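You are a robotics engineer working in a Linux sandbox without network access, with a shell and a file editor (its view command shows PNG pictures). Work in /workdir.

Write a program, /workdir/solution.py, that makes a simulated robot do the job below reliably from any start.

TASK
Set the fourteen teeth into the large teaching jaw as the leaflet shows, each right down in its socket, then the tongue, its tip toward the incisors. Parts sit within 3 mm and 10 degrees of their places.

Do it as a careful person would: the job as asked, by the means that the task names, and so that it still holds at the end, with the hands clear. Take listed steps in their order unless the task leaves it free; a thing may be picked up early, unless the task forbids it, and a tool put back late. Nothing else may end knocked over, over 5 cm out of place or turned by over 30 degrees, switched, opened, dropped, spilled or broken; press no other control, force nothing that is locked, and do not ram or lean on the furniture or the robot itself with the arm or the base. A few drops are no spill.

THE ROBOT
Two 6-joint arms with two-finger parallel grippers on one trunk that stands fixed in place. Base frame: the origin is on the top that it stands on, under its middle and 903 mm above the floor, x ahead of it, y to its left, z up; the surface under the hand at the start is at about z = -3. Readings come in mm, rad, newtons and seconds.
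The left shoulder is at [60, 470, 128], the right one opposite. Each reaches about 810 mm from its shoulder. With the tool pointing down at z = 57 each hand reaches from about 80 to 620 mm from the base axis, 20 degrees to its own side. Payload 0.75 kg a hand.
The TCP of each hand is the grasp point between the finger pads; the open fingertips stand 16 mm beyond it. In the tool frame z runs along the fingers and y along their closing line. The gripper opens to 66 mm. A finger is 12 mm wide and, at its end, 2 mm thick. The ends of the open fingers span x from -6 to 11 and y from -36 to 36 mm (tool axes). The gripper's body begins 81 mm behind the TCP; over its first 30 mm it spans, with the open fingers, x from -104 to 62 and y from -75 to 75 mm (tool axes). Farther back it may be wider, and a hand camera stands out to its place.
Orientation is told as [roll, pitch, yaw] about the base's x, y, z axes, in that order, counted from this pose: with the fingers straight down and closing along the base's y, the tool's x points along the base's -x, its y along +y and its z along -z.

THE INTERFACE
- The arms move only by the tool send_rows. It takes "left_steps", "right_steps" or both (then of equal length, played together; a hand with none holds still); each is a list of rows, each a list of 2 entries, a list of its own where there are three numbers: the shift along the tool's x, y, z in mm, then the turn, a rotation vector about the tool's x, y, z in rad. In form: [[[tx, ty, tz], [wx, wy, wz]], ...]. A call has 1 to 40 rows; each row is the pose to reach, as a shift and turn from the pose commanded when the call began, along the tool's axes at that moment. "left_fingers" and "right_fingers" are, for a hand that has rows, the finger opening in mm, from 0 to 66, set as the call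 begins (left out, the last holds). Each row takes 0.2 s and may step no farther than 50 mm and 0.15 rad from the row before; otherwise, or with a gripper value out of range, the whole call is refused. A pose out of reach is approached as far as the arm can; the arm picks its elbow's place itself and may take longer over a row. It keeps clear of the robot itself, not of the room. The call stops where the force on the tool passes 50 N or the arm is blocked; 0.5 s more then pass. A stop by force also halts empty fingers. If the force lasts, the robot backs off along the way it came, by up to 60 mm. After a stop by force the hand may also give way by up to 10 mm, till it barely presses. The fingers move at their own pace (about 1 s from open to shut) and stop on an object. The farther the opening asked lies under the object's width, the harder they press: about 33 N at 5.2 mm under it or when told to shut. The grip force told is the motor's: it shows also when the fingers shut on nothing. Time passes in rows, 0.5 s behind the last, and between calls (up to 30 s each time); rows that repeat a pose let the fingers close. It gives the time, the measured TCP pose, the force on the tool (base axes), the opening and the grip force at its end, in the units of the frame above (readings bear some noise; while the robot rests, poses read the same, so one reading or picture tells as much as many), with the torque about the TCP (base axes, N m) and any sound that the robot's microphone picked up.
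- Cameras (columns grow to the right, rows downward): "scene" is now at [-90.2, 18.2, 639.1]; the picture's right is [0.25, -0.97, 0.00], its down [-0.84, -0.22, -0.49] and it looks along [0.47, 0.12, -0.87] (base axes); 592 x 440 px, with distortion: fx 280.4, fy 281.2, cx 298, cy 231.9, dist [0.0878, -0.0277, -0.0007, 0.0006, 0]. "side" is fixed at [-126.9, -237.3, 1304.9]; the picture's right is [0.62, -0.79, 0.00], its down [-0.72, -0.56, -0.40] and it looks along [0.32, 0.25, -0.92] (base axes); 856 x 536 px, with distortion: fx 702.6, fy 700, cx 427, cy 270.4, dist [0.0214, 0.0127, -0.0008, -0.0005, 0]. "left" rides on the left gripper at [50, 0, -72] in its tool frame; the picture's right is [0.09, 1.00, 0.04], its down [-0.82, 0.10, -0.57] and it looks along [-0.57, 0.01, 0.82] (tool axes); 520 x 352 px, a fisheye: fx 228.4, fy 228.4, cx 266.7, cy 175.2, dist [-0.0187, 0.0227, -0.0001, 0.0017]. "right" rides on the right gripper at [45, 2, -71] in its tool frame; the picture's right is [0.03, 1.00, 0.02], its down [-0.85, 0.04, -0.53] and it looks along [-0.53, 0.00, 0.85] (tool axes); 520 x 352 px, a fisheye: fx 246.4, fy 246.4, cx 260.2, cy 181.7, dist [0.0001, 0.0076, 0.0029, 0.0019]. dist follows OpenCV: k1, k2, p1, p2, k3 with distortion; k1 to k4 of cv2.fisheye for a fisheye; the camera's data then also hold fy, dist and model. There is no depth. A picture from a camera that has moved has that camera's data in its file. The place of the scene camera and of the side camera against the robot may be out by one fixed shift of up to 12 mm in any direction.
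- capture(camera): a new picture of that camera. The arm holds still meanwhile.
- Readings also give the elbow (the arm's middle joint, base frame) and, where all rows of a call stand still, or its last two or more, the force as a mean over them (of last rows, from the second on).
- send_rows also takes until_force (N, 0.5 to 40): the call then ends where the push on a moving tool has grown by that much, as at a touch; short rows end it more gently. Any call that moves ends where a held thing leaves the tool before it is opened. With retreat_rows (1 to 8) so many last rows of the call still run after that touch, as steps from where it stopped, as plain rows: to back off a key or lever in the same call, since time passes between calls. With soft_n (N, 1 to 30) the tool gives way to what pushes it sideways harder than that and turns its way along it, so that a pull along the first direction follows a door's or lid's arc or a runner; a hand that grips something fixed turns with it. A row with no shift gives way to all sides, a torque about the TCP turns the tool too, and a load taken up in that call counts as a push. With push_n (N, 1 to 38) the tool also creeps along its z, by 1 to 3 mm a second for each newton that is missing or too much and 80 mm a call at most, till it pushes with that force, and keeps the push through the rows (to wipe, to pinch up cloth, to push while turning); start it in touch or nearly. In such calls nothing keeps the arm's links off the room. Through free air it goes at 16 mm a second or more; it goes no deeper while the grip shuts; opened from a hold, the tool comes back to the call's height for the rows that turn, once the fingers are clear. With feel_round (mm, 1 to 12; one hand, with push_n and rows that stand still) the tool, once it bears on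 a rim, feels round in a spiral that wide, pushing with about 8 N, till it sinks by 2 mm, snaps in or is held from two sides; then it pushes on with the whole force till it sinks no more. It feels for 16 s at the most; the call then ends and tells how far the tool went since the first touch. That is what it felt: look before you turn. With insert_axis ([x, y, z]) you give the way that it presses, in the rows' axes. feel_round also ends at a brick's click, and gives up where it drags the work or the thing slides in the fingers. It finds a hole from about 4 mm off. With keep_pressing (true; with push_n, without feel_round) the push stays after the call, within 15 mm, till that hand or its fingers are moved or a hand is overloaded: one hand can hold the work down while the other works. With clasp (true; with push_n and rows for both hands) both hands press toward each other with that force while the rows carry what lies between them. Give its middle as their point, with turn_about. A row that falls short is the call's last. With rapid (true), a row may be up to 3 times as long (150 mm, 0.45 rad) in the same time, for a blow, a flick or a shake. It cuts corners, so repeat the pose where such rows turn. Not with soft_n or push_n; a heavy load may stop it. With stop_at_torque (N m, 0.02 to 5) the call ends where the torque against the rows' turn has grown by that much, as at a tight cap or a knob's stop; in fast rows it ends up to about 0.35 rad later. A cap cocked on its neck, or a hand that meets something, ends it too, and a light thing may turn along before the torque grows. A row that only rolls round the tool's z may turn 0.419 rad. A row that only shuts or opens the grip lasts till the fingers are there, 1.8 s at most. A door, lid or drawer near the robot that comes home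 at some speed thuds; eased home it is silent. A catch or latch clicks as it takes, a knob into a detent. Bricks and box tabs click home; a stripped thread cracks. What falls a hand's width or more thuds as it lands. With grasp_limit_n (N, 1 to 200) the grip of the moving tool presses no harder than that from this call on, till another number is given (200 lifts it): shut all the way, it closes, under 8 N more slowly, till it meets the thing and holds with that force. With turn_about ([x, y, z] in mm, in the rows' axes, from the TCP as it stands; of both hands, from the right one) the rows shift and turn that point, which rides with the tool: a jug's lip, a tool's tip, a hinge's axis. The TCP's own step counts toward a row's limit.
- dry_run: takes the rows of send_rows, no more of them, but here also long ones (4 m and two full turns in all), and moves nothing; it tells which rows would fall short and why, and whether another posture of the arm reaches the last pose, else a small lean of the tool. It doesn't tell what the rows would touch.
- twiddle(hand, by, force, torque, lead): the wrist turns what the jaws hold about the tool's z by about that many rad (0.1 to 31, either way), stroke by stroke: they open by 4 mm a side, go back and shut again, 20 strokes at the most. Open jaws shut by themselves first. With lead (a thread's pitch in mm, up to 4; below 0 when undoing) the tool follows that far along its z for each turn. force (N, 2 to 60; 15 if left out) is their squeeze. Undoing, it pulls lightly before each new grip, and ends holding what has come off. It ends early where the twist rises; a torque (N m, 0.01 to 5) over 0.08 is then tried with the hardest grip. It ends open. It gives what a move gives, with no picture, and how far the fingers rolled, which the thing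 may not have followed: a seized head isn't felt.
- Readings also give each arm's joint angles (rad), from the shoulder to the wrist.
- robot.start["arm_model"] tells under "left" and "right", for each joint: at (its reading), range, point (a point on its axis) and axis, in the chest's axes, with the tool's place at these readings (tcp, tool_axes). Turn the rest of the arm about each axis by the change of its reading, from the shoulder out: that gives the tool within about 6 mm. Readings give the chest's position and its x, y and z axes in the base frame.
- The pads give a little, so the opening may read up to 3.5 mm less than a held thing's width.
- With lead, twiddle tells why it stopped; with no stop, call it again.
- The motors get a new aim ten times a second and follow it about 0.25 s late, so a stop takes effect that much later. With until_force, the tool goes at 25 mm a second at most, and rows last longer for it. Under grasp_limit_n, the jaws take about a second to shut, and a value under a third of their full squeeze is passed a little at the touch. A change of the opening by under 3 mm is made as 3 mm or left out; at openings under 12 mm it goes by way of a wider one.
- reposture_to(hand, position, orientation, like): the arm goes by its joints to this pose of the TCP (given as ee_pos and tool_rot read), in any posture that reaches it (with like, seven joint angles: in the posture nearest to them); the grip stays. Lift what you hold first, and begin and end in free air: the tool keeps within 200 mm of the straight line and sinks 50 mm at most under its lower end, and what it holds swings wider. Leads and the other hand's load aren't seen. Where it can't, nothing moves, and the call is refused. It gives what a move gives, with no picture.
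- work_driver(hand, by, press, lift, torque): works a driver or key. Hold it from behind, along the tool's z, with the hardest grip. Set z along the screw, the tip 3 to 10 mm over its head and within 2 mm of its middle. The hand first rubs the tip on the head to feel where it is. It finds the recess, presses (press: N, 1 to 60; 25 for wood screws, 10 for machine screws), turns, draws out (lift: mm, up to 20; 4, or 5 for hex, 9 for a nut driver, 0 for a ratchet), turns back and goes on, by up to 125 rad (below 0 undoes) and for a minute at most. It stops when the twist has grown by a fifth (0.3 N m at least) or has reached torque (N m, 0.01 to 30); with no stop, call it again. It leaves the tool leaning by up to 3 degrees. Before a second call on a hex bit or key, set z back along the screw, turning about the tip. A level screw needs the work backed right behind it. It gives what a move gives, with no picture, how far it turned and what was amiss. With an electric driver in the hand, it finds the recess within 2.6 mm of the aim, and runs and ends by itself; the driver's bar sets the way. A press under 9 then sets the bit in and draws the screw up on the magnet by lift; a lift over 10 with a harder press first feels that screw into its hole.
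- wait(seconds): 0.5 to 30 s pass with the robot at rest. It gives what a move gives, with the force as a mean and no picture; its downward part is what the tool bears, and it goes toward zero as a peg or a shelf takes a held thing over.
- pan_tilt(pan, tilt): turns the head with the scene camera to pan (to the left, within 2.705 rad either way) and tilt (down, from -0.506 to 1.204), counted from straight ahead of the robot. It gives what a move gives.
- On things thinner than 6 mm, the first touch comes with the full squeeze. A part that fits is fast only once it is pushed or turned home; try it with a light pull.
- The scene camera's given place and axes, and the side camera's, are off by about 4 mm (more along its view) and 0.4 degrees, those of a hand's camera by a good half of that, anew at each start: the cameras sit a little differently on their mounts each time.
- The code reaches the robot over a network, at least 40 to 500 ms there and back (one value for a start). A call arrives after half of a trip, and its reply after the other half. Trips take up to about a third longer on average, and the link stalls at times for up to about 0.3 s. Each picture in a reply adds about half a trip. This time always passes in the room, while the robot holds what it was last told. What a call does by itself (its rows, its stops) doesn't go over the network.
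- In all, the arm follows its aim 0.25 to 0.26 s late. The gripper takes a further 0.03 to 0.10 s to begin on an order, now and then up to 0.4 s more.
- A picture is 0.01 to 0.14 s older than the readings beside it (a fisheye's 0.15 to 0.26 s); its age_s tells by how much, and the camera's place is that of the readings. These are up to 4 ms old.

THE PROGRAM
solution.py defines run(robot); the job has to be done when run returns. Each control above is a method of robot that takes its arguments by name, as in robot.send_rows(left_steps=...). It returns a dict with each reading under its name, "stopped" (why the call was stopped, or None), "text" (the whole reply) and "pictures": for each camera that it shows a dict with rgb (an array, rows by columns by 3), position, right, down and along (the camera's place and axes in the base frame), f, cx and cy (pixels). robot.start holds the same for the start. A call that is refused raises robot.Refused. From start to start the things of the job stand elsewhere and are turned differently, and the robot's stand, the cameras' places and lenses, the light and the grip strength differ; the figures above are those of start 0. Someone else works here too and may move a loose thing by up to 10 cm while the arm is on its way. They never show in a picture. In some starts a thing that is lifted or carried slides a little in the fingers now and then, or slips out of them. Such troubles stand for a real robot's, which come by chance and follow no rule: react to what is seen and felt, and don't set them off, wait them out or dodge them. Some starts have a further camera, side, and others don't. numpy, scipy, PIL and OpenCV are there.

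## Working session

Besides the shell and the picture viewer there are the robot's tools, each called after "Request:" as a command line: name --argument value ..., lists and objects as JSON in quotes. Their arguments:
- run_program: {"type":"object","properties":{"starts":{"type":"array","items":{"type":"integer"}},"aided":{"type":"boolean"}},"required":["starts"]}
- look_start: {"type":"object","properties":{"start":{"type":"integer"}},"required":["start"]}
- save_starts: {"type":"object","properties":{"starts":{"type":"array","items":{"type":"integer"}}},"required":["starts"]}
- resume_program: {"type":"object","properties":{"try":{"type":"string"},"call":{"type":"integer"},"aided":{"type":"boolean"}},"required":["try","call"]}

Start 0 reads:
time_s: 0.0
left_ee_pos: [267.4, 233.5, 327.0]
left_tool_rot: [0.014, 0.012, -0.002]
left_contact_force: [0.4, 0.1, -0.2]
left_wrist_torque: [0.01, -0.05, -0.02]
left_width: 65.9
left_grip_force: 0.1
left_joint angles: [0.852, -0.087, 0.0, 1.337, 0.0, 1.911, 0.848]
left_elbow: [81.9, 445.2, 432.1]
right_ee_pos: [285.8, -24.9, 226.4]
right_tool_rot: [-0.021, 0.012, 0.011]
right_contact_force: [0.0, -1.2, -0.1]
right_wrist_torque: [0.01, -0.04, 0.04]
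right_width: 65.9
right_grip_force: 0.1
right_joint angles: [1.101, 0.585, 0.0, 0.716, 0.002, 1.868, 1.091]
right_elbow: [157.0, -278.2, 345.2]
chest position: [0.0, 0.2, 128.1]
chest axes: [[1.0, 0.0, 0.0], [0.0, 1.0, 0.0], [0.0, 0.0, 1.0]]
head pan, tilt: [0.257, 1.061]
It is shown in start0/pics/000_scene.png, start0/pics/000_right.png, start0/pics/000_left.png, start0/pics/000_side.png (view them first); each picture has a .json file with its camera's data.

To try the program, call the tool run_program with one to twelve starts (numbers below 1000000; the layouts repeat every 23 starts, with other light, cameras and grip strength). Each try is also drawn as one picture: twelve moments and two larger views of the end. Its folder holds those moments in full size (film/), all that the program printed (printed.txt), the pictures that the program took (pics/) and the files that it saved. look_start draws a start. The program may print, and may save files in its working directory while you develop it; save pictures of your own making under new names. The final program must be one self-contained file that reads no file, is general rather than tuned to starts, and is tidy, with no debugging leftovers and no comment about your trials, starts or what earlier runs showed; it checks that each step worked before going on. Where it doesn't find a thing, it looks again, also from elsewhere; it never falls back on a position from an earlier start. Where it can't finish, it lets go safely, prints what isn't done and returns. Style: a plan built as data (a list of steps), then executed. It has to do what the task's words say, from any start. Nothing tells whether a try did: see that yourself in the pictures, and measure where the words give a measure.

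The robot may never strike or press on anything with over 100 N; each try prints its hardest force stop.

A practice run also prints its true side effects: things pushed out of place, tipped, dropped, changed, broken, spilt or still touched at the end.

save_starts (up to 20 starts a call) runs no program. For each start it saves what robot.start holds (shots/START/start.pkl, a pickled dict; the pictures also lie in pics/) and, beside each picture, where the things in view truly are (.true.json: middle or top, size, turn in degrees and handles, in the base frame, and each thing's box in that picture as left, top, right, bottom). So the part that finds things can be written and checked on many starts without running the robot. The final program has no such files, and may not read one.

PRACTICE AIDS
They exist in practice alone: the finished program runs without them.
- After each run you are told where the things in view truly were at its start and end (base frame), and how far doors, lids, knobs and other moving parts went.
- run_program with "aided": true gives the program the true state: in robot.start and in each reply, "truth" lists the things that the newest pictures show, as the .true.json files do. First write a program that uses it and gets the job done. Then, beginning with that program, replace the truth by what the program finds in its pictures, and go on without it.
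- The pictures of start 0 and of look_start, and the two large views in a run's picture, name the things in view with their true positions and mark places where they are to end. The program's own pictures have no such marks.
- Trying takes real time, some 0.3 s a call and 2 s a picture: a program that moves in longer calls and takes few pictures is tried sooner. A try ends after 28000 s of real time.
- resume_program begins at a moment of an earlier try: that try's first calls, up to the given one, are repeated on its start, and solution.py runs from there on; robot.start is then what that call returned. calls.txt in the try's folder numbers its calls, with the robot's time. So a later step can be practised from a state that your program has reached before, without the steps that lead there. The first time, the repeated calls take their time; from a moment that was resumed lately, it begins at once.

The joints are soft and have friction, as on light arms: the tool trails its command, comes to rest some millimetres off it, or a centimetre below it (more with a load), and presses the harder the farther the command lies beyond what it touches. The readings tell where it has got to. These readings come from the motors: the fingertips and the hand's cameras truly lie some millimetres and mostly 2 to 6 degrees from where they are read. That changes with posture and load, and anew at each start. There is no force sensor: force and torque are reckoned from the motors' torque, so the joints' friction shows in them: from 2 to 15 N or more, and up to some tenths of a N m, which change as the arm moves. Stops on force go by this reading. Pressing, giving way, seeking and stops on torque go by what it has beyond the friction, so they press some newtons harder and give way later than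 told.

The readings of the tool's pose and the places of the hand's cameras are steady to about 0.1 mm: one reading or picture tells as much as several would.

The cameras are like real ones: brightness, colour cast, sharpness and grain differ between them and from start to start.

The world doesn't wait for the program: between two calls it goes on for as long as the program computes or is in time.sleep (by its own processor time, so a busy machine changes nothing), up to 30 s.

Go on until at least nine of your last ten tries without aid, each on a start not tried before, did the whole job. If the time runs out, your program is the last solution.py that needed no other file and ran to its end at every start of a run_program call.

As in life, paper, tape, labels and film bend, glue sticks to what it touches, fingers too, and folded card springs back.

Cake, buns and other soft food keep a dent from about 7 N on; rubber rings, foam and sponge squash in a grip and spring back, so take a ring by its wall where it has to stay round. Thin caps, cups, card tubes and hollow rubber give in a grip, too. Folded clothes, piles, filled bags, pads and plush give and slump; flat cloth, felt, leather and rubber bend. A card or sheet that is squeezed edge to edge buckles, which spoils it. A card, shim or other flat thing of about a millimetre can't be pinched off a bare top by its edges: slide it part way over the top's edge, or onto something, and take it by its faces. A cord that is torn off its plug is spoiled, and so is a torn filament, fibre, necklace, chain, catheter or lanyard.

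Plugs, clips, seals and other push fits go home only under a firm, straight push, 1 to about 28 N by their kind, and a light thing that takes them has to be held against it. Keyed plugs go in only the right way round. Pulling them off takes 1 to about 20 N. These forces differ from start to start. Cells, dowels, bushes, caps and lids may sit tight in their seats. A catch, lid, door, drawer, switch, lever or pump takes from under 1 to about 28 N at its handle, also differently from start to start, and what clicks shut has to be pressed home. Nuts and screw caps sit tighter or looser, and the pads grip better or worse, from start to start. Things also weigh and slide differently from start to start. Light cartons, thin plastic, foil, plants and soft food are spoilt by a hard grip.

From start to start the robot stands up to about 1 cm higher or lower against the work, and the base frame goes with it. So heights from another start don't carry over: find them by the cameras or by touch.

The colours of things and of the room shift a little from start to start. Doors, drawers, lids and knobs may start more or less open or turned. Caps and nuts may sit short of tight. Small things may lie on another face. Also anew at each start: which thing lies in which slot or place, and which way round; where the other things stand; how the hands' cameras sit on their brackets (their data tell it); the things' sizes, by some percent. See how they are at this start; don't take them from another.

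```bash
cd /workdir; ls -laR . | head -50; nproc; free -g; python3 -V; python3 -c "import cv2, scipy, numpy; print(cv2.__version__, scipy.__version__, numpy.__version__)"; for f in start0/pics/*.json; do echo $f; cat $f; echo; done
```

```text
.:
total 16
drwxr-xr-x  4 agent agent 4096 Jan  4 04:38 .
drwxr-xr-x 22 root  root  4096 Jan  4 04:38 ..
drwxr-xr-x  2 agent agent 4096 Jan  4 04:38 pics
drwxr-xr-x  3 agent agent 4096 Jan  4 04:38 start0

./pics:
total 8
drwxr-xr-x 2 agent agent 4096 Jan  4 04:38 .
drwxr-xr-x 4 agent agent 4096 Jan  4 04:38 ..

./start0:
total 12
drwxr-xr-x 3 agent agent 4096 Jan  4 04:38 .
drwxr-xr-x 4 agent agent 4096 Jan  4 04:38 ..
drwxr-xr-x 2 agent agent 4096 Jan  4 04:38 pics

./start0/pics:
total 1612
drwxr-xr-x 2 agent agent   4096 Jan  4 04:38 .
drwxr-xr-x 3 agent agent   4096 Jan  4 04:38 ..
-rw-r--r-- 1 agent agent    272 Jan  1  1970 000_left.json
-rw-r--r-- 1 agent agent 262385 Jan  1  1970 000_left.png
-rw-r--r-- 1 agent agent    272 Jan  1  1970 000_right.json
-rw-r--r-- 1 agent agent 271157 Jan  1  1970 000_right.png
-rw-r--r-- 1 agent agent    272 Jan  1  1970 000_scene.json
-rw-r--r-- 1 agent agent 362338 Jan  1  1970 000_scene.png
-rw-r--r-- 1 agent agent    276 Jan  1  1970 000_side.json
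-rw-r--r-- 1 agent agent 719434 Jan  1  1970 000_side.png
2
               total        used        free      shared  buff/cache   available
Mem:               3           0           3           0           0           3
Swap:              0           0           0
Python 3.13.15
4.12.0 1.16.1 2.3.5
start0/pics/000_left.json
{"position": [217.9, 233.3, 400.3], "right": [-0.086, 0.9959, -0.0285], "down": [0.8252, 0.0871, 0.5581], "along": [0.5583, 0.0245, -0.8293], "f": 228.4, "cx": 266.7, "cy": 175.2, "fy": 228.4, "dist": [-0.0187, 0.0227, -0.0001, 0.0017], "model": "fisheye", "age_s": 0.219}
start0/pics/000_right.json
{"position": [242.0, -21.9, 298.2], "right": [-0.0462, 0.9979, -0.0459], "down": [0.8521, 0.0633, 0.5196], "along": [0.5215, -0.0152, -0.8531], "f": 246.4, "cx": 260.2, "cy": 181.7, "fy": 246.4, "dist": [0.0001, 0.0076, 0.0029, 0.0019], "model": "fisheye", "age_s": 0.205}
start0/pics/000_scene.json
{"position": [-90.2, 18.2, 639.1], "right": [0.2531, -0.9674, 0.0], "down": [-0.8449, -0.221, -0.4871], "along": [0.4713, 0.1233, -0.8733], "f": 280.4, "cx": 298.0, "cy": 231.9, "fy": 281.2, "dist": [0.0878, -0.0277, -0.0007, 0.0006, 0], "model": "radial", "age_s": 0.052}
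start0/pics/000_side.json
{"position": [-126.9, -237.3, 1304.9], "right": [0.6163, -0.7875, 0.0], "down": [-0.7209, -0.5642, -0.4024], "along": [0.3169, 0.248, -0.9155], "f": 702.6, "cx": 427.0, "cy": 270.4, "fy": 700.0, "dist": [0.0214, 0.0127, -0.0008, -0.0005, 0], "model": "radial", "age_s": 0.112}
```

View /workdir/start0/pics/000_scene.png

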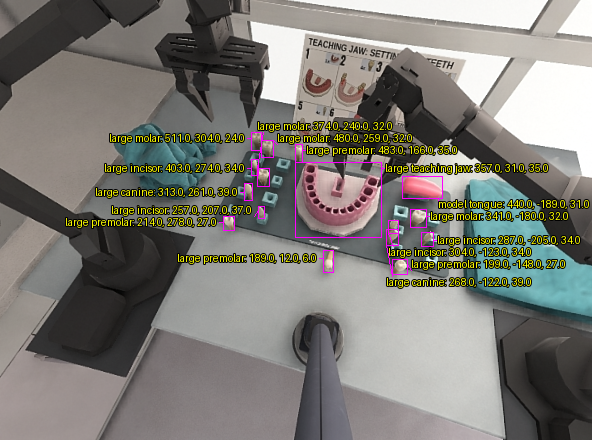

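View /workdir/start0/pics/000_right.png

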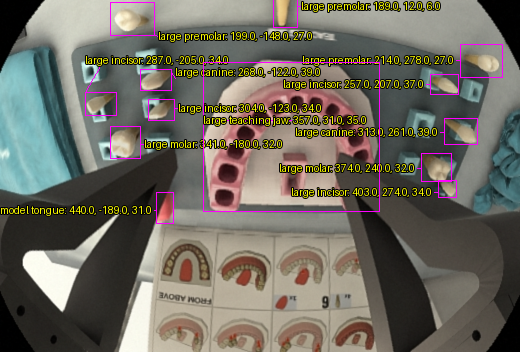

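View /workdir/start0/pics/000_left.png

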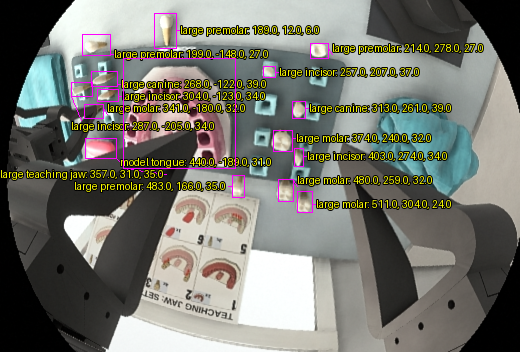

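View /workdir/start0/pics/000_side.png

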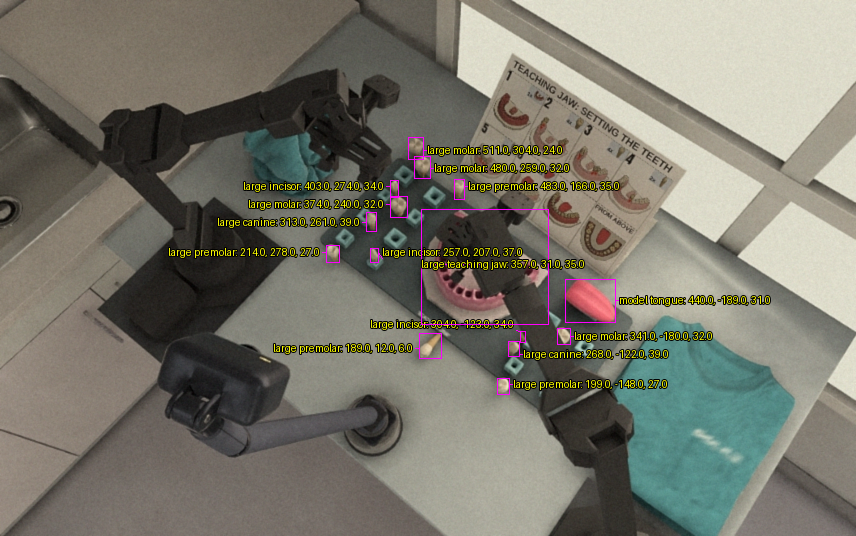

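Request:
save_starts --starts '[0,1,2,3,4,5,6,7,8,9,10,11]'

```text
shots/0: start.pkl, pics/000_scene.true.json, pics/000_right.true.json, pics/000_left.true.json, pics/000_side.true.json
shots/1: start.pkl, pics/000_scene.true.json, pics/000_right.true.json, pics/000_left.true.json, pics/000_side.true.json
shots/2: start.pkl, pics/000_scene.true.json, pics/000_right.true.json, pics/000_left.true.json, pics/000_side.true.json
shots/3: start.pkl, pics/000_scene.true.json, pics/000_right.true.json, pics/000_left.true.json, pics/000_side.true.json
shots/4: start.pkl, pics/000_scene.true.json, pics/000_right.true.json, pics/000_left.true.json, pics/000_side.true.json
shots/5: start.pkl, pics/000_scene.true.json, pics/000_right.true.json, pics/000_left.true.json, pics/000_side.true.json
shots/6: start.pkl, pics/000_scene.true.json, pics/000_right.true.json, pics/000_left.true.json, pics/000_side.true.json
shots/7: start.pkl, pics/000_scene.true.json, pics/000_right.true.json, pics/000_left.true.json, pics/000_side.true.json
shots/8: start.pkl, pics/000_scene.true.json, pics/000_right.true.json, pics/000_left.true.json, pics/000_side.true.json
shots/9: start.pkl, pics/000_scene.true.json, pics/000_right.true.json, pics/000_left.true.json, pics/000_side.true.json
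shots/10: start.pkl, pics/000_scene.true.json, pics/000_right.true.json, pics/000_left.true.json, pics/000_side.true.json
shots/11: start.pkl, pics/000_scene.true.json, pics/000_right.true.json, pics/000_left.true.json, pics/000_side.true.json
```

```bash
cd /workdir; ls -R shots/0; cat shots/0/pics/000_scene.true.json; echo; python3 -c "
import pickle
s=pickle.load(open('shots/0/start.pkl','rb'))
for k,v in s.items():
    if k=='pictures':
        for c,p in v.items(): print(c,{kk:(vv if kk!='rgb' else vv.shape) for kk,vv in p.items()})
    else: print(k,repr(v)[:3000])
"; pip list 2>/dev/null; which gcc g++ cc clang
```

```text
shots/0:
pics
start.pkl

shots/0/pics:
000_left.json
000_left.png
000_left.true.json
000_right.json
000_right.png
000_right.true.json
000_scene.json
000_scene.png
000_scene.true.json
000_side.json
000_side.png
000_side.true.json
{"time_s": 0.0, "things": [{"name": "large incisor", "centre": [257.0, 207.0, 37.0], "size": [17.0, 14.0, 58.0], "yaw": -117.0, "tilt": 0, "foot_top_z": [8.0, 66.0], "box": [258, 206, 264, 218]}, {"name": "large incisor", "centre": [304.0, -123.0, 34.0], "size": [17.0, 14.0, 58.0], "yaw": -83.0, "tilt": 0, "foot_top_z": [5.0, 63.0], "box": [388, 220, 398, 233]}, {"name": "large canine", "centre": [313.0, 261.0, 39.0], "size": [20.0, 17.0, 69.0], "yaw": 149.0, "tilt": 0, "foot_top_z": [5.0, 74.0], "box": [244, 183, 252, 200]}, {"name": "large premolar", "centre": [199.0, -148.0, 27.0], "size": [21.0, 23.0, 59.0], "yaw": 130.0, "tilt": 0, "foot_top_z": [-3.0, 57.0], "box": [392, 259, 407, 274]}, {"name": "large premolar", "centre": [483.0, 166.0, 35.0], "size": [21.0, 23.0, 59.0], "yaw": 102.0, "tilt": 0, "foot_top_z": [5.0, 64.0], "box": [295, 144, 302, 162]}, {"name": "large molar", "centre": [341.0, -180.0, 32.0], "size":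 [32.0, 30.0, 53.0], "yaw": -16.0, "tilt": 0, "foot_top_z": [5.0, 58.0], "box": [410, 209, 426, 227]}, {"name": "large molar", "centre": [511.0, 304.0, 24.0], "size": [32.0, 30.0, 53.0], "yaw": -179.0, "tilt": 0, "foot_top_z": [-3.0, 51.0], "box": [251, 132, 261, 150]}, {"name": "large incisor", "centre": [287.0, -205.0, 34.0], "size": [17.0, 14.0, 58.0], "yaw": -163.0, "tilt": 0, "foot_top_z": [5.0, 63.0], "box": [421, 232, 433, 246]}, {"name": "large incisor", "centre": [403.0, 274.0, 34.0], "size": [17.0, 14.0, 58.0], "yaw": -15.0, "tilt": 0, "foot_top_z": [5.0, 63.0], "box": [251, 159, 258, 175]}, {"name": "large canine", "centre": [268.0, -122.0, 39.0], "size": [20.0, 17.0, 69.0], "yaw": 102.0, "tilt": 0, "foot_top_z": [5.0, 74.0], "box": [386, 229, 398, 245]}, {"name": "large premolar", "centre": [214.0, 278.0, 27.0], "size": [21.0, 23.0, 59.0], "yaw": -169.0, "tilt": 0, "foot_top_z": [-3.0, 57.0], "box": [223, 216, 234, 230]}, {"name": "large premolar", "centre": [189.0, 12.0, 6.0], "size": [21.0, 23.0, 59.0], "yaw": 89.0, "tilt": 81, "foot_top_z": [-10.0, 23.0], "box": [323, 250, 333, 272]}, {"name": "large molar", "centre": [480.0, 259.0, 32.0], "size": [32.0, 30.0, 53.0], "yaw": -2.0, "tilt": 0, "foot_top_z": [5.0, 58.0], "box": [261, 140, 273, 157]}, {"name": "large molar", "centre": [374.0, 240.0, 32.0], "size": [32.0, 30.0, 53.0], "yaw": 84.0, "tilt": 0, "foot_top_z": [5.0, 58.0], "box": [257, 168, 269, 186]}, {"name": "model tongue", "centre": [440.0, -189.0, 31.0], "size": [101.0, 54.0, 46.0], "yaw": -91.0, "tilt": 0, "foot_top_z": [8.0, 54.0], "box": [402, 176, 442, 198]}, {"name": "large teaching jaw", "centre": [357.0, 31.0, 35.0], "size": [226.0, 195.0, 61.0], "yaw": -91.0, "tilt": 0, "foot_top_z": [5.0, 65.0], "box": [295, 162, 381, 237]}]}
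stopped None
text 'time_s: 0.0\nleft_ee_pos: [267.4, 233.5, 327.0]\nleft_tool_rot: [0.014, 0.012, -0.002]\nleft_contact_force: [0.4, 0.1, -0.2]\nleft_wrist_torque: [0.01, -0.05, -0.02]\nleft_width: 65.9\nleft_grip_force: 0.1\nleft_joint angles: [0.852, -0.087, 0.0, 1.337, 0.0, 1.911, 0.848]\nleft_elbow: [81.9, 445.2, 432.1]\nright_ee_pos: [285.8, -24.9, 226.4]\nright_tool_rot: [-0.021, 0.012, 0.011]\nright_contact_force: [0.0, -1.2, -0.1]\nright_wrist_torque: [0.01, -0.04, 0.04]\nright_width: 65.9\nright_grip_force: 0.1\nright_joint angles: [1.101, 0.585, 0.0, 0.716, 0.002, 1.868, 1.091]\nright_elbow: [157.0, -278.2, 345.2]\nchest position: [0.0, 0.2, 128.1]\nchest axes: [[1.0, 0.0, 0.0], [0.0, 1.0, 0.0], [0.0, 0.0, 1.0]]\nhead pan, tilt: [0.257, 1.061]'
time_s 0.0
left_ee_pos [267.4, 233.5, 327.0]
left_tool_rot [0.014, 0.012, -0.002]
left_contact_force [0.4, 0.1, -0.2]
left_wrist_torque [0.01, -0.05, -0.02]
left_width 65.9
left_grip_force 0.1
left_joint angles [0.852, -0.087, 0.0, 1.337, 0.0, 1.911, 0.848]
left_elbow [81.9, 445.2, 432.1]
right_ee_pos [285.8, -24.9, 226.4]
right_tool_rot [-0.021, 0.012, 0.011]
right_contact_force [0.0, -1.2, -0.1]
right_wrist_torque [0.01, -0.04, 0.04]
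right_width 65.9
right_grip_force 0.1
right_joint angles [1.101, 0.585, 0.0, 0.716, 0.002, 1.868, 1.091]
right_elbow [157.0, -278.2, 345.2]
chest position [0.0, 0.2, 128.1]
chest axes [[1.0, 0.0, 0.0], [0.0, 1.0, 0.0], [0.0, 0.0, 1.0]]
head pan, tilt [0.257, 1.061]
scene {'position': array([-90.2,  18.2, 639.1]), 'right': array([ 0.2531, -0.9674,  0.    ]), 'down': array([-0.8449, -0.221 , -0.4871]), 'along': array([ 0.4713,  0.1233, -0.8733]), 'f': 280.4, 'cx': 298.0, 'cy': 231.9, 'fy': 281.2, 'dist': array([ 0.0878, -0.0277, -0.0007,  0.0006,  0.    ]), 'model': 'radial', 'age_s': 0.052, 'rgb': (440, 592, 3)}
right {'position': array([242. , -21.9, 298.2]), 'right': array([-0.0462,  0.9979, -0.0459]), 'down': array([0.8521, 0.0633, 0.5196]), 'along': array([ 0.5215, -0.0152, -0.8531]), 'f': 246.4, 'cx': 260.2, 'cy': 181.7, 'fy': 246.4, 'dist': array([0.0001, 0.0076, 0.0029, 0.0019]), 'model': 'fisheye', 'age_s': 0.205, 'rgb': (352, 520, 3)}
left {'position': array([217.9, 233.3, 400.3]), 'right': array([-0.086 ,  0.9959, -0.0285]), 'down': array([0.8252, 0.0871, 0.5581]), 'along': array([ 0.5583,  0.0245, -0.8293]), 'f': 228.4, 'cx': 266.7, 'cy': 175.2, 'fy': 228.4, 'dist': array([-0.0187,  0.0227, -0.0001,  0.0017]), 'model': 'fisheye', 'age_s': 0.219, 'rgb': (352, 520, 3)}
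side {'position': array([-126.9, -237.3, 1304.9]), 'right': array([ 0.6163, -0.7875,  0.    ]), 'down': array([-0.7209, -0.5642, -0.4024]), 'along': array([ 0.3169,  0.248 , -0.9155]), 'f': 702.6, 'cx': 427.0, 'cy': 270.4, 'fy': 700.0, 'dist': array([ 0.0214,  0.0127, -0.0008, -0.0005,  0.    ]), 'model': 'radial', 'age_s': 0.112, 'rgb': (536, 856, 3)}
arm_model {'left': {'at': [0.85137, -0.08639, 0.00017, 1.33622, 0.00052, 1.91079, 0.8491], 'range': [[-3.05433, 3.05433], [-1.81514, 1.22173], [0.0, 0.0], [0.03491, 3.10669], [-3.05433, 3.05433], [-1.8326, 2.19911], [-3.05433, 3.05433]], 'point': [[60.0, 470.0, -48.0], [60.0, 470.0, 0.0], [60.0, 470.0, 0.0], [82.0, 444.8, 304.1], [207.1, 302.1, 367.2], [269.6, 230.7, 398.7], [268.3, 232.2, 294.0]], 'axis': [[0.0, 0.0, -1.0], [0.7522, 0.659, 0.0], [0.0, 0.0, 0.0], [0.7522, 0.659, 0.0], [-0.6253, 0.7137, -0.3155], [0.7523, 0.6589, -0.0005], [0.0129, -0.014, 0.9998]], 'slides': [False, False, False, False, False, False, False], 'tcp': [267.1, 233.5, 199.0], 'tool_axes': [[-0.9999, 0.0016, 0.0121], [0.0017, 0.9999, 0.014], [-0.0121, 0.014, -0.9998]]}, 'right': {'at': [1.10078, 0.58399, 0.0, 0.71471, 0.00227, 1.86785, 1.09048], 'range': [[-3.05433, 3.05433], [-1.81514, 1.22173], [0.0, 0.0], [0.03491, 3.10669], [-3.05433, 3.05433], [-1.8326, 2.19911], [-3.05433, 3.05433]], 'point': [[60.0, -470.0, -48.0], [60.0, -470.0, 0.0], [60.0, -470.0, 0.0], [157.4, -278.2, 217.5], [244.7, -106.5, 271.2], [288.3, -20.6, 298.1], [286.9, -22.8, 193.4]], 'axis': [[0.0, 0.0, 1.0], [-0.8916, 0.4529, 0.0], [0.0, 0.0, 0.0], [-0.8916, 0.4529, 0.0], [0.4362, 0.8588, 0.2687], [-0.8918, 0.4524, 0.0021], [-0.0132, -0.0214, -0.9997]], 'slides': [False, False, False, False, False, False, False], 'tcp': [285.7, -24.9, 98.4], 'tool_axes': [[-0.9999, -0.01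, 0.0126], [-0.0103, 0.9997, -0.0212], [-0.0124, -0.0213, -0.9997]]}}which: no gcc in (/usr/local/sbin:/usr/local/bin:/usr/sbin:/usr/bin:/sbin:/bin)
which: no g++ in (/usr/local/sbin:/usr/local/bin:/usr/sbin:/usr/bin:/sbin:/bin)
which: no cc in (/usr/local/sbin:/usr/local/bin:/usr/sbin:/usr/bin:/sbin:/bin)
which: no clang in (/usr/local/sbin:/usr/local/bin:/usr/sbin:/usr/bin:/sbin:/bin)
```

Request:
save_starts --starts '[12,13,14,15,16,17,18,19,20,21,22]'

```text
shots/12: start.pkl, pics/000_scene.true.json, pics/000_right.true.json, pics/000_left.true.json, pics/000_side.true.json
shots/13: start.pkl, pics/000_scene.true.json, pics/000_right.true.json, pics/000_left.true.json, pics/000_side.true.json
shots/14: start.pkl, pics/000_scene.true.json, pics/000_right.true.json, pics/000_left.true.json, pics/000_side.true.json
shots/15: start.pkl, pics/000_scene.true.json, pics/000_right.true.json, pics/000_left.true.json, pics/000_side.true.json
shots/16: start.pkl, pics/000_scene.true.json, pics/000_right.true.json, pics/000_left.true.json, pics/000_side.true.json
shots/17: start.pkl, pics/000_scene.true.json, pics/000_right.true.json, pics/000_left.true.json, pics/000_side.true.json
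shots/18: start.pkl, pics/000_scene.true.json, pics/000_right.true.json, pics/000_left.true.json, pics/000_side.true.json
shots/19: start.pkl, pics/000_scene.true.json, pics/000_right.true.json, pics/000_left.true.json, pics/000_side.true.json
shots/20: start.pkl, pics/000_scene.true.json, pics/000_right.true.json, pics/000_left.true.json, pics/000_side.true.json
shots/21: start.pkl, pics/000_scene.true.json, pics/000_right.true.json, pics/000_left.true.json, pics/000_side.true.json
shots/22: start.pkl, pics/000_scene.true.json, pics/000_right.true.json, pics/000_left.true.json, pics/000_side.true.json
```

```bash
cd /workdir; cat > summ.py <<'E'
import json,glob,pickle
import numpy as np
for s in range(23):
    th={}
    for f in glob.glob(f'shots/{s}/pics/*.true.json'):
        for t in json.load(open(f))['things']:
            th[(t['name'],tuple(t['centre']))]=t
    st=pickle.load(open(f'shots/{s}/start.pkl','rb'))
    print('start',s,len(th),[k for k in st if isinstance(st[k],dict) and 'rgb' in st[k]], st['left_ee_pos'],st['right_ee_pos'],st['head pan, tilt'], st['chest position'])
    for k in sorted(th):
        t=th[k]
        print('   ',t['name'][6:14].ljust(8),[int(x) for x in t['centre']],[int(x) for x in t['size']],int(t['yaw']),t['tilt'],t['foot_top_z'], {a:b for a,b in t.items() if a not in('name','centre','size','yaw','tilt','foot_top_z','box')} or '')
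E
python3 summ.py | head -150; python3 -c "
import importlib
for m in ['torch','sklearn','skimage','numba','matplotlib','jax','mujoco','trimesh','onnxruntime']:
    try: importlib.import_module(m); print(m,'ok')
    except Exception as e: print(m,'no')
"
```

```text
start 0 16 [] [267.4, 233.5, 327.0] [285.8, -24.9, 226.4] [0.257, 1.061] [0.0, 0.2, 128.1]
    canine   [268, -122, 39] [20, 17, 69] 102 0 [5.0, 74.0] 
    canine   [313, 261, 39] [20, 17, 69] 149 0 [5.0, 74.0] 
    incisor  [257, 207, 37] [17, 14, 58] -117 0 [8.0, 66.0] 
    incisor  [287, -205, 34] [17, 14, 58] -163 0 [5.0, 63.0] 
    incisor  [304, -123, 34] [17, 14, 58] -83 0 [5.0, 63.0] 
    incisor  [403, 274, 34] [17, 14, 58] -15 0 [5.0, 63.0] 
    molar    [341, -180, 32] [32, 30, 53] -16 0 [5.0, 58.0] 
    molar    [374, 240, 32] [32, 30, 53] 84 0 [5.0, 58.0] 
    molar    [480, 259, 32] [32, 30, 53] -2 0 [5.0, 58.0] 
    molar    [511, 304, 24] [32, 30, 53] -179 0 [-3.0, 51.0] 
    premolar [189, 12, 6] [21, 23, 59] 89 81 [-10.0, 23.0] 
    premolar [199, -148, 27] [21, 23, 59] 130 0 [-3.0, 57.0] 
    premolar [214, 278, 27] [21, 23, 59] -169 0 [-3.0, 57.0] 
    premolar [483, 166, 35] [21, 23, 59] 102 0 [5.0, 64.0] 
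    teaching [357, 31, 35] [226, 195, 61] -91 0 [5.0, 65.0] 
    tongue   [440, -189, 31] [101, 54, 46] -91 0 [8.0, 54.0] 
start 1 16 [] [327.5, 131.2, 220.5] [315.1, -156.8, 221.6] [-0.187, 1.1] [0.0, 0.1, 127.8]
    canine   [246, -210, 36] [20, 17, 68] -137 0 [2.0, 70.0] 
    canine   [336, 207, 36] [20, 17, 68] 80 0 [1.0, 70.0] 
    incisor  [270, 111, 27] [16, 14, 57] -145 0 [-1.0, 56.0] 
    incisor  [286, -233, 27] [16, 14, 57] 113 0 [-1.0, 56.0] 
    incisor  [298, -271, 27] [16, 14, 57] 35 0 [-1.0, 56.0] 
    incisor  [398, 203, 30] [16, 14, 57] 0 0 [1.0, 59.0] 
    molar    [330, 127, 29] [32, 30, 53] -104 0 [2.0, 55.0] 
    molar    [342, -249, 25] [32, 30, 53] -27 0 [-1.0, 51.0] 
    molar    [356, 250, 25] [32, 30, 53] -156 0 [-1.0, 51.0] 
    molar    [424, 162, 25] [32, 30, 53] -49 0 [-1.0, 51.0] 
    premolar [214, -230, 28] [21, 23, 58] 173 0 [-1.0, 57.0] 
    premolar [216, 208, 20] [21, 23, 58] 63 0 [-9.0, 49.0] 
    premolar [239, -318, 28] [21, 23, 58] -138 0 [-1.0, 57.0] 
    premolar [485, -102, 20] [21, 23, 58] -88 0 [-9.0, 49.0] 
    teaching [359, -46, 28] [223, 192, 60] -94 0 [-1.0, 58.0] 
    tongue   [431, -266, 24] [99, 53, 45] -94 0 [1.0, 47.0] 
start 2 16 [] [332.1, 255.5, 277.9] [285.8, -26.9, 224.2] [0.194, 0.874] [0.0, -0.1, 128.1]
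    canine   [247, -128, 40] [20, 16, 67] -32 0 [7.0, 73.0] 
    canine   [297, 287, 40] [20, 16, 67] 132 0 [6.0, 73.0] 
    incisor  [238, 228, 31] [16, 14, 56] 54 0 [3.0, 60.0] 
    incisor  [289, -186, 31] [16, 14, 56] -39 0 [3.0, 60.0] 
    incisor  [301, -127, 34] [16, 14, 56] 107 0 [6.0, 62.0] 
    incisor  [364, 269, 31] [16, 14, 56] 56 0 [3.0, 60.0] 
    molar    [232, 338, 22] [31, 29, 51] 156 0 [-4.0, 47.0] 
    molar    [355, -125, 32] [31, 29, 51] 99 0 [6.0, 58.0] 
    molar    [453, 260, 29] [31, 29, 51] -51 0 [3.0, 55.0] 
    molar    [473, 7, 22] [31, 29, 51] -88 0 [-4.0, 47.0] 
    premolar [284, 249, 32] [20, 23, 57] -91 0 [3.0, 60.0] 
    premolar [323, -231, 32] [20, 23, 57] 127 0 [3.0, 60.0] 
    premolar [448, -253, 24] [20, 23, 57] -158 0 [-4.0, 53.0] 
    premolar [456, 362, 24] [20, 23, 57] 101 0 [-4.0, 53.0] 
    teaching [342, 42, 32] [218, 188, 58] -88 0 [3.0, 62.0] 
    tongue   [448, -117, 25] [97, 52, 44] 56 0 [3.0, 48.0] 
start 3 16 [] [336.6, 104.3, 224.8] [318.2, -151.7, 226.0] [-0.017, 0.983] [-0.0, 0.1, 127.9]
    canine   [246, -258, 41] [21, 17, 70] 63 0 [6.0, 76.0] 
    canine   [269, 176, 38] [21, 17, 70] -156 0 [3.0, 72.0] 
    incisor  [250, 69, 32] [17, 14, 59] -43 0 [3.0, 62.0] 
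    incisor  [277, -261, 32] [17, 14, 59] -84 0 [3.0, 62.0] 
    incisor  [306, -339, 36] [17, 14, 59] 60 0 [6.0, 65.0] 
    incisor  [363, 203, 32] [17, 14, 59] -176 0 [3.0, 62.0] 
    molar    [208, 237, 22] [32, 30, 54] 132 0 [-5.0, 49.0] 
    molar    [300, 93, 34] [32, 30, 54] 80 0 [7.0, 61.0] 
    molar    [338, -301, 30] [32, 30, 54] -85 0 [3.0, 57.0] 
    molar    [443, 141, 30] [32, 30, 54] -101 0 [3.0, 57.0] 
    premolar [207, -292, 25] [21, 24, 60] 77 0 [-5.0, 55.0] 
    premolar [227, -340, 33] [21, 24, 60] -6 0 [3.0, 63.0] 
    premolar [347, 231, 25] [21, 24, 60] -148 0 [-5.0, 55.0] 
    premolar [467, -21, 33] [21, 24, 60] 52 0 [3.0, 63.0] 
    teaching [346, -80, 33] [228, 197, 61] -88 0 [3.0, 64.0] 
    tongue   [440, -298, 29] [102, 54, 46] -88 0 [6.0, 52.0] 
start 4 16 [] [312.6, 165.4, 228.6] [335.3, -106.5, 227.4] [-0.169, 1.063] [-0.1, 0.0, 127.9]
    canine   [258, -208, 40] [21, 17, 71] -161 0 [5.0, 75.0] 
    canine   [282, 191, 40] [21, 17, 71] -70 0 [5.0, 75.0] 
    incisor  [238, 144, 35] [17, 15, 60] 177 0 [5.0, 64.0] 
    incisor  [335, -288, 35] [17, 15, 60] -111 0 [5.0, 64.0] 
    incisor  [337, -217, 35] [17, 15, 60] 60 0 [5.0, 64.0] 
    incisor  [358, 217, 38] [17, 15, 60] 92 0 [8.0, 67.0] 
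    molar    [300, 129, 35] [33, 31, 55] -95 0 [8.0, 63.0] 
    molar    [415, 185, 32] [33, 31, 55] 33 0 [5.0, 59.0] 
    molar    [457, 223, 32] [33, 31, 55] -165 0 [5.0, 59.0] 
    molar    [478, -5, 32] [33, 31, 55] -8 0 [5.0, 59.0] 
    premolar [208, -202, 27] [21, 24, 61] -15 0 [-3.0, 57.0] 
    premolar [361, 261, 35] [21, 24, 61] -48 0 [5.0, 65.0] 
    premolar [372, 173, 35] [21, 24, 61] -35 0 [5.0, 65.0] 
    premolar [433, -344, 35] [21, 24, 61] 56 0 [5.0, 65.0] 
    teaching [353, -45, 36] [231, 199, 62] -86 0 [5.0, 67.0] 
    tongue   [459, -261, 31] [103, 55, 47] -86 0 [8.0, 55.0] 
start 5 16 [] [333.8, 114.7, 224.8] [330.7, -121.1, 224.7] [0.049, 1.11] [-0.0, -0.0, 128.1]
    canine   [278, -190, 37] [20, 17, 68] 69 0 [3.0, 71.0] 
    canine   [309, 192, 37] [20, 17, 68] 78 0 [3.0, 71.0] 
    incisor  [244, 127, 35] [16, 14, 57] 47 0 [6.0, 64.0] 
    incisor  [324, -209, 35] [16, 14, 57] 172 0 [6.0, 63.0] 
    incisor  [331, -261, 31] [16, 14, 57] 118 0 [3.0, 60.0] 
    incisor  [365, 199, 31] [16, 14, 57] -121 0 [3.0, 60.0] 
    molar    [276, 151, 29] [32, 30, 52] 22 0 [3.0, 55.0] 
    molar    [379, -205, 32] [32, 30, 52] -88 0 [6.0, 58.0] 
    molar    [431, 140, 32] [32, 30, 52] 94 0 [6.0, 58.0] 
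    molar    [489, 219, 7] [32, 30, 52] -178 76 [-15.0, 29.0] 
    premolar [208, -200, 24] [21, 23, 58] 120 0 [-5.0, 53.0] 
    premolar [224, -314, 24] [21, 23, 58] -52 0 [-5.0, 53.0] 
    premolar [285, 263, 24] [21, 23, 58] 93 0 [-5.0, 53.0] 
    premolar [300, 88, 32] [21, 23, 58] -41 0 [3.0, 61.0] 
    teaching [358, -36, 32] [222, 192, 59] -86 0 [3.0, 62.0] 
    tongue   [459, -243, 28] [99, 53, 45] -86 0 [6.0, 51.0] 
start 6 16 [] [298.3, 190.8, 289.7] [328.8, -125.6, 225.0] [-0.23, 1.077] [0.1, -0.1, 128.1]
    canine   [269, -226, 39] [20, 16, 67] 79 0 [6.0, 72.0] 
    canine   [310, 219, 36] [20, 16, 67] 53 0 [3.0, 69.0] 
    incisor  [250, 109, 34] [16, 14, 56] -174 0 [5.0, 62.0] 
    incisor  [336, -203, 31] [16, 14, 56] -29 0 [3.0, 59.0] 
    incisor  [348, -293, 31] [16, 14, 56] 56 0 [3.0, 59.0] 
    incisor  [368, 195, 34] [16, 14, 56] -56 0 [6.0, 62.0] 
    molar    [205, 169, 21] [31, 29, 52] 96 0 [-5.0, 47.0] 
    molar    [305, 140, 28] [31, 29, 52] 9 0 [3.0, 54.0] 
    molar    [379, -220, 31] [31, 29, 52] 4 0 [5.0, 57.0] 
    molar    [433, 158, 28] [31, 29, 52] 39 0 [3.0, 54.0] 
    premolar [214, -36, 24] [20, 23, 57] 20 0 [-5.0, 53.0] 
    premolar [215, 64, 24] [20, 23, 57] -174 0 [-5.0, 53.0] 
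    premolar [241, -287, 31] [20, 23, 57] 90 0 [3.0, 60.0] 
    premolar [482, 43, 24] [20, 23, 57] 135 0 [-5.0, 53.0] 
    teaching [360, -53, 32] [219, 189, 58] -87 0 [3.0, 61.0] 
    tongue   [456, -259, 28] [98, 52, 44] -87 0 [5.0, 50.0] 
start 7 16 [] [333.3, 114.8, 247.9] [315.3, -157.3, 223.3] [-0.056, 0.923] [0.1, 0.1, 127.9]
    canine   [276, -240, 34] [20, 16, 67] 9 0 [1.0, 68.0] 
    canine   [316, 173, 37] [20, 16, 67] 122 0 [4.0, 71.0] 
    incisor  [255, 118, 29] [16, 14, 57] -30 0 [1.0, 57.0] 
    incisor  [279, -322, 29] [16, 14, 57] 107 0 [1.0, 57.0] 
    incisor  [309, -243, 32] [16, 14, 57] -176 0 [3.0, 60.0] 
    incisor  [357, 175, 29] [16, 14, 57] -136 0 [1.0, 57.0] 
    molar    [327, 121, 26] [31, 29, 52] -161 0 [1.0, 52.0] 
    molar    [385, -270, 26] [31, 29, 52] 98 0 [1.0, 52.0] 
    molar    [458, 122, 26] [31, 29, 52] -63 0 [1.0, 52.0] 
    molar    [488, 235, 19] [31, 29, 52] 34 0 [-7.0, 45.0] 
    premolar [202, -120, 22] [20, 23, 58] 49 0 [-7.0, 51.0] 
    premolar [211, 158, 22] [20, 23, 58] 161 0 [-7.0, 51.0] 
    premolar [231, -330, 29] [20, 23, 58] -107 0 [1.0, 58.0] 
    premolar [339, 57, 29] [20, 23, 58] 155 0 [1.0, 58.0] 
    teaching [354, -75, 30] [219, 189, 59] -90 0 [1.0, 59.0] 
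    tongue   [439, -286, 26] [98, 52, 44] -90 0 [3.0, 48.0] 
start 8 16 [] [283.8, 53.8, 272.8] [352.2, -224.0, 228.6] [-0.11, 0.92] [0.2, -0.0, 128.0]
    canine   [275, -236, 40] [20, 17, 68] 42 0 [6.0, 74.0] 
    canine   [290, 149, 40] [20, 17, 68] -48 0 [6.0, 74.0] 
    incisor  [239, 92, 38] [16, 14, 57] -101 0 [9.0, 66.0] 
    incisor  [309, -246, 38] [16, 14, 57] -77 0 [9.0, 66.0] 
    incisor  [313, -350, 35] [16, 14, 57] -22 0 [6.0, 64.0] 
    incisor  [343, 176, 35] [16, 14, 57] 7 0 [6.0, 64.0] 
    molar    [294, 249, 25] [32, 30, 52] -95 0 [-1.0, 51.0] 
    molar    [315, 65, 32] [32, 30, 52] 29 0 [6.0, 59.0] 
    molar    [364, -244, 35] [32, 30, 52] 2 0 [9.0, 62.0] 
    molar    [496, -43, 10] [32, 30, 52] 90 77 [-11.0, 31.0] 
    premolar [211, -204, 28] [21, 23, 58] -135 0 [-1.0, 57.0] 
    premolar [371, 153, 35] [21, 23, 58] -21 0 [6.0, 64.0] 
    premolar [481, 167, 28] [21, 23, 58] -89 0 [-1.0, 57.0] 
torch no
sklearn no
skimage no
numba no
matplotlib no
jax no
mujoco ok
trimesh no
onnxruntime noTraceback (most recent call last):
  File "/workdir/summ.py", line 12, in <module>
    print('   ',t['name'][6:14].ljust(8),[int(x) for x in t['centre']],[int(x) for x in t['size']],int(t['yaw']),t['tilt'],t['foot_top_z'], {a:b for a,b in t.items() if a not in('name','centre','size','yaw','tilt','foot_top_z','box')} or '')
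                                                                                        ~^^^^^^^^
KeyError: 'size'
Exception ignored on flushing sys.stdout:
BrokenPipeError: [Errno 32] Broken pipe
```

View /workdir/shots/0/pics/000_right.png

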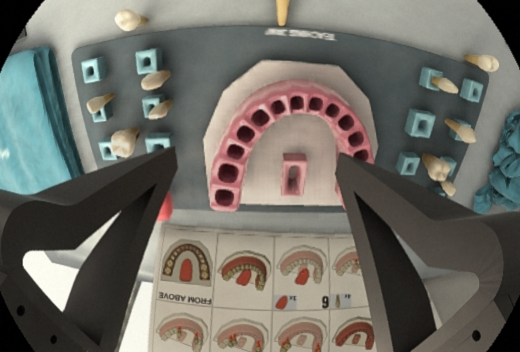

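```bash
cd /workdir; cat > summ.py <<'E'
import json,glob,pickle,sys
import numpy as np
for s in range(23):
    th={}
    for f in glob.glob(f'shots/{s}/pics/*.true.json'):
        for t in json.load(open(f))['things']:
            th[(t['name'],tuple(t.get('centre',[0,0,0])))]=t
    st=pickle.load(open(f'shots/{s}/start.pkl','rb'))
    print('start',s,len(th),list(st['pictures']), st['left_ee_pos'],st['right_ee_pos'],st['head pan, tilt'], st['pictures']['scene']['position'])
    for k in sorted(th):
        t=th[k]
        if 'size' not in t: print('   ',t); continue
        if t['tilt']>0 or 'jaw' in t['name'] or 'tongue' in t['name'] or not ('large' in t['name']):
            print('   ',t['name'].ljust(8),[int(x) for x in t['centre']],[int(x) for x in t['size']],int(t['yaw']),t['tilt'],t['foot_top_z'], {a:b for a,b in t.items() if a not in('name','centre','size','yaw','tilt','foot_top_z','box')} or '')
E
python3 summ.py
```

```text
start 0 16 ['scene', 'right', 'left', 'side'] [267.4, 233.5, 327.0] [285.8, -24.9, 226.4] [0.257, 1.061] [-90.2  18.2 639.1]
    large premolar [189, 12, 6] [21, 23, 59] 89 81 [-10.0, 23.0] 
    large teaching jaw [357, 31, 35] [226, 195, 61] -91 0 [5.0, 65.0] 
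    model tongue [440, -189, 31] [101, 54, 46] -91 0 [8.0, 54.0] 
start 1 16 ['scene', 'right', 'left', 'side'] [327.5, 131.2, 220.5] [315.1, -156.8, 221.6] [-0.187, 1.1] [-92.1 -12.8 636.3]
    large teaching jaw [359, -46, 28] [223, 192, 60] -94 0 [-1.0, 58.0] 
    model tongue [431, -266, 24] [99, 53, 45] -94 0 [1.0, 47.0] 
start 2 16 ['scene', 'right', 'left', 'side'] [332.1, 255.5, 277.9] [285.8, -26.9, 224.2] [0.194, 0.874] [-76.2  16.4 653.8]
    large teaching jaw [342, 42, 32] [218, 188, 58] -88 0 [3.0, 62.0] 
    model tongue [448, -117, 25] [97, 52, 44] 56 0 [3.0, 48.0] 
start 3 16 ['scene', 'right', 'left', 'side'] [336.6, 104.3, 224.8] [318.2, -151.7, 226.0] [-0.017, 0.983] [-81.9  -1.3 644.9]
    large teaching jaw [346, -80, 33] [228, 197, 61] -88 0 [3.0, 64.0] 
    model tongue [440, -298, 29] [102, 54, 46] -88 0 [6.0, 52.0] 
start 4 16 ['scene', 'right', 'left', 'side'] [312.6, 165.4, 228.6] [335.3, -106.5, 227.4] [-0.169, 1.063] [-89.  -12.  638.9]
    large teaching jaw [353, -45, 36] [231, 199, 62] -86 0 [5.0, 67.0] 
    model tongue [459, -261, 31] [103, 55, 47] -86 0 [8.0, 55.0] 
start 5 16 ['scene', 'right', 'left', 'side'] [333.8, 114.7, 224.8] [330.7, -121.1, 224.7] [0.049, 1.11] [-91.7   3.3 635.7]
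    large molar [489, 219, 7] [32, 30, 52] -178 76 [-15.0, 29.0] 
    large teaching jaw [358, -36, 32] [222, 192, 59] -86 0 [3.0, 62.0] 
    model tongue [459, -243, 28] [99, 53, 45] -86 0 [6.0, 51.0] 
start 6 16 ['scene', 'right', 'left', 'side'] [298.3, 190.8, 289.7] [328.8, -125.6, 225.0] [-0.23, 1.077] [-90.9 -16.2 638. ]
    large teaching jaw [360, -53, 32] [219, 189, 58] -87 0 [3.0, 61.0] 
    model tongue [456, -259, 28] [98, 52, 44] -87 0 [5.0, 50.0] 
start 7 16 ['scene', 'right', 'left', 'side'] [333.3, 114.8, 247.9] [315.3, -157.3, 223.3] [-0.056, 0.923] [-77.9  -4.7 649.7]
    large teaching jaw [354, -75, 30] [219, 189, 59] -90 0 [1.0, 59.0] 
    model tongue [439, -286, 26] [98, 52, 44] -90 0 [3.0, 48.0] 
start 8 16 ['scene', 'right', 'left', 'side'] [283.8, 53.8, 272.8] [352.2, -224.0, 228.6] [-0.11, 0.92] [-78.  -9. 650.]
    large molar [496, -43, 10] [32, 30, 52] 90 77 [-11.0, 31.0] 
    large teaching jaw [348, -74, 36] [222, 192, 59] -88 0 [6.0, 66.0] 
    model tongue [443, -285, 32] [99, 53, 45] -88 0 [9.0, 54.0] 
start 9 16 ['scene', 'right', 'left', 'side'] [369.0, 194.4, 219.8] [324.7, -136.4, 220.3] [0.129, 0.951] [-80.4  10.4 647.5]
    large teaching jaw [354, 5, 26] [214, 185, 57] -91 0 [-2.0, 55.0] 
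    model tongue [433, -204, 22] [96, 51, 43] -91 0 [1.0, 44.0] 
start 10 16 ['scene', 'right', 'left', 'side'] [321.8, 146.3, 224.8] [325.8, -132.7, 224.1] [-0.024, 1.098] [-90.7  -1.8 636.4]
    large teaching jaw [312, 13, 32] [222, 191, 59] -88 0 [2.0, 61.0] 
    model tongue [406, -198, 27] [99, 53, 45] -88 0 [5.0, 50.0] 
start 11 16 ['scene', 'right', 'left', 'side'] [364.3, 204.4, 223.6] [321.7, -144.2, 223.9] [-0.251, 0.998] [-85.5 -19.1 643.8]
    large premolar [493, 68, 13] [20, 23, 57] 89 64 [-13.0, 38.0] 
    large teaching jaw [356, -25, 30] [218, 188, 58] -83 0 [1.0, 60.0] 
    model tongue [467, -223, 26] [97, 52, 44] -83 0 [4.0, 48.0] 
start 12 16 ['scene', 'right', 'left', 'side'] [355.1, 220.8, 225.8] [324.3, -136.4, 224.8] [0.084, 1.079] [-89.4   6.  637.8]
    large premolar [302, -319, 10] [20, 22, 56] 172 68 [-13.0, 33.0] 
    large teaching jaw [350, -6, 32] [215, 185, 57] -92 0 [3.0, 60.0] 
    model tongue [427, -216, 28] [96, 51, 44] -89 0 [6.0, 50.0] 
start 13 16 ['scene', 'right', 'left', 'side'] [348.6, 51.9, 226.8] [306.0, -286.0, 298.1] [-0.195, 1.121] [-93.8 -13.2 634.9]
    large teaching jaw [363, -69, 35] [224, 193, 60] -85 0 [6.0, 65.0] 
    model tongue [470, -276, 31] [100, 53, 45] -85 0 [8.0, 54.0] 
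start 14 16 ['scene', 'right', 'left', 'side'] [321.1, 147.1, 230.0] [323.1, -141.3, 259.9] [0.017, 1.114] [-92.    1.2 635.4]
    large molar [257, 291, 13] [32, 30, 53] -161 75 [-15.0, 40.0] 
    large premolar [215, -231, 8] [21, 23, 58] 164 82 [-7.0, 23.0] 
    large teaching jaw [371, -29, 37] [223, 192, 60] -88 0 [8.0, 67.0] 
    model tongue [467, -240, 33] [99, 53, 45] -88 0 [11.0, 56.0] 
start 15 16 ['scene', 'right', 'left', 'side'] [395.9, 469.4, 248.3] [370.9, -295.6, 255.0] [-0.36, 1.073] [-93.4 -25.  638.2]
    large premolar [202, -234, -1] [20, 22, 56] -26 82 [-15.0, 14.0] 
    model tongue [470, -357, 21] [96, 51, 44] 78 0 [-1.0, 43.0] 
    {'name': 'rumpled scrub top', 'centre': [365.0, 383.0, 35.0], 'corners': [[291.0, 294.0, -5.0], [511.0, 314.0, -1.0], [468.0, 465.0, -7.0], [291.0, 448.0, 53.0]], 'top_z': 136.0, 'own_corners': [[371.0, 289.0, -5.0], [346.0, 394.0, -7.0], [492.0, 299.0, 4.0], [303.0, 315.0, -7.0]], 'lies_open': 0.12, 'neck': [400.0, 492.0, -4.0], 'box': [80, -25, 278, 153]}
start 16 16 ['scene', 'right', 'left', 'side'] [336.0, 106.5, 225.7] [310.3, -167.2, 227.6] [-0.047, 1.045] [-86.8  -3.5 640.2]
    large premolar [495, -54, 4] [21, 23, 59] -177 82 [-10.0, 19.0] 
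    large teaching jaw [340, -75, 34] [226, 195, 60] -89 0 [4.0, 64.0] 
    model tongue [433, -291, 30] [101, 54, 46] -89 0 [7.0, 53.0] 
start 17 16 ['scene', 'right', 'left', 'side'] [334.3, 111.5, 222.1] [270.4, -99.2, 281.1] [-0.342, 1.025] [-89.3 -25.2 641.8]
    large teaching jaw [358, -68, 30] [227, 196, 61] -89 0 [0.0, 61.0] 
    model tongue [450, -285, 26] [101, 54, 46] -89 0 [3.0, 49.0] 
start 18 16 ['scene', 'right', 'left', 'side'] [322.9, 144.9, 259.8] [341.8, -80.8, 226.1] [0.148, 0.99] [-83.3  11.4 644.5]
    large premolar [278, 307, 6] [21, 23, 58] 162 81 [-11.0, 23.0] 
    large teaching jaw [372, -14, 34] [222, 191, 59] -87 0 [5.0, 64.0] 
    model tongue [468, -223, 30] [99, 53, 45] -87 0 [8.0, 52.0] 
start 19 16 ['scene', 'right', 'left', 'side'] [353.7, 222.0, 228.5] [285.8, -27.8, 226.6] [0.0, 0.988] [-82.3   0.  644.6]
    large molar [484, 87, 14] [31, 29, 52] -83 67 [-11.0, 39.0] 
    large teaching jaw [341, 40, 35] [220, 189, 59] -84 0 [5.0, 64.0] 
    model tongue [447, -162, 30] [98, 52, 45] -84 0 [8.0, 53.0] 
start 20 16 ['scene', 'right', 'left', 'side'] [312.8, 164.4, 230.9] [329.1, -123.6, 230.0] [-0.056, 0.997] [-83.   -4.4 643.9]
    large teaching jaw [348, -73, 37] [222, 192, 59] -91 0 [8.0, 67.0] 
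    model tongue [430, -289, 33] [99, 53, 45] -91 0 [11.0, 56.0] 
start 21 16 ['scene', 'right', 'left', 'side'] [297.5, 191.2, 270.5] [333.4, -114.1, 229.2] [0.047, 0.866] [-74.2   4.  654.6]
    large teaching jaw [334, 9, 37] [219, 189, 59] -90 0 [7.0, 66.0] 
    model tongue [420, -201, 32] [98, 52, 44] -90 0 [10.0, 55.0] 
start 22 16 ['scene', 'right', 'left', 'side'] [346.5, 64.8, 219.9] [296.9, -192.6, 287.5] [-0.096, 0.955] [-80.3  -7.6 647.2]
    large teaching jaw [337, -70, 28] [225, 194, 60] -85 0 [-2.0, 58.0] 
    model tongue [441, -279, 24] [100, 53, 46] -85 0 [1.0, 47.0] 
```

Request:
look_start --start 2

```text
time_s: 0.0
left_ee_pos: [332.1, 255.5, 277.9]
left_tool_rot: [0.012, 0.016, 0.0]
left_contact_force: [1.2, -0.1, 0.5]
left_wrist_torque: [-0.02, 0.03, 0.03]
left_width: 65.9
left_grip_force: 0.1
left_joint angles: [0.668, -0.017, 0.0, 1.426, 0.0, 1.754, 0.667]
left_elbow: [103.1, 436.1, 429.0]
right_ee_pos: [285.8, -26.9, 224.2]
right_tool_rot: [-0.021, 0.012, 0.009]
right_contact_force: [-0.2, 0.1, -0.4]
right_wrist_torque: [0.0, 0.05, 0.01]
right_width: 65.9
right_grip_force: 0.1
right_joint angles: [1.098, 0.569, 0.0, 0.75, 0.002, 1.848, 1.089]
right_elbow: [156.0, -281.8, 349.0]
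chest position: [0.0, -0.1, 128.1]
chest axes: [[1.0, 0.0, 0.0], [0.0, 1.0, 0.0], [0.0, 0.0, 1.0]]
head pan, tilt: [0.194, 0.874]
pictures: runs/003_start2/pics/000_scene.png, runs/003_start2/pics/000_right.png, runs/003_start2/pics/000_left.png, runs/003_start2/pics/000_side.png
```

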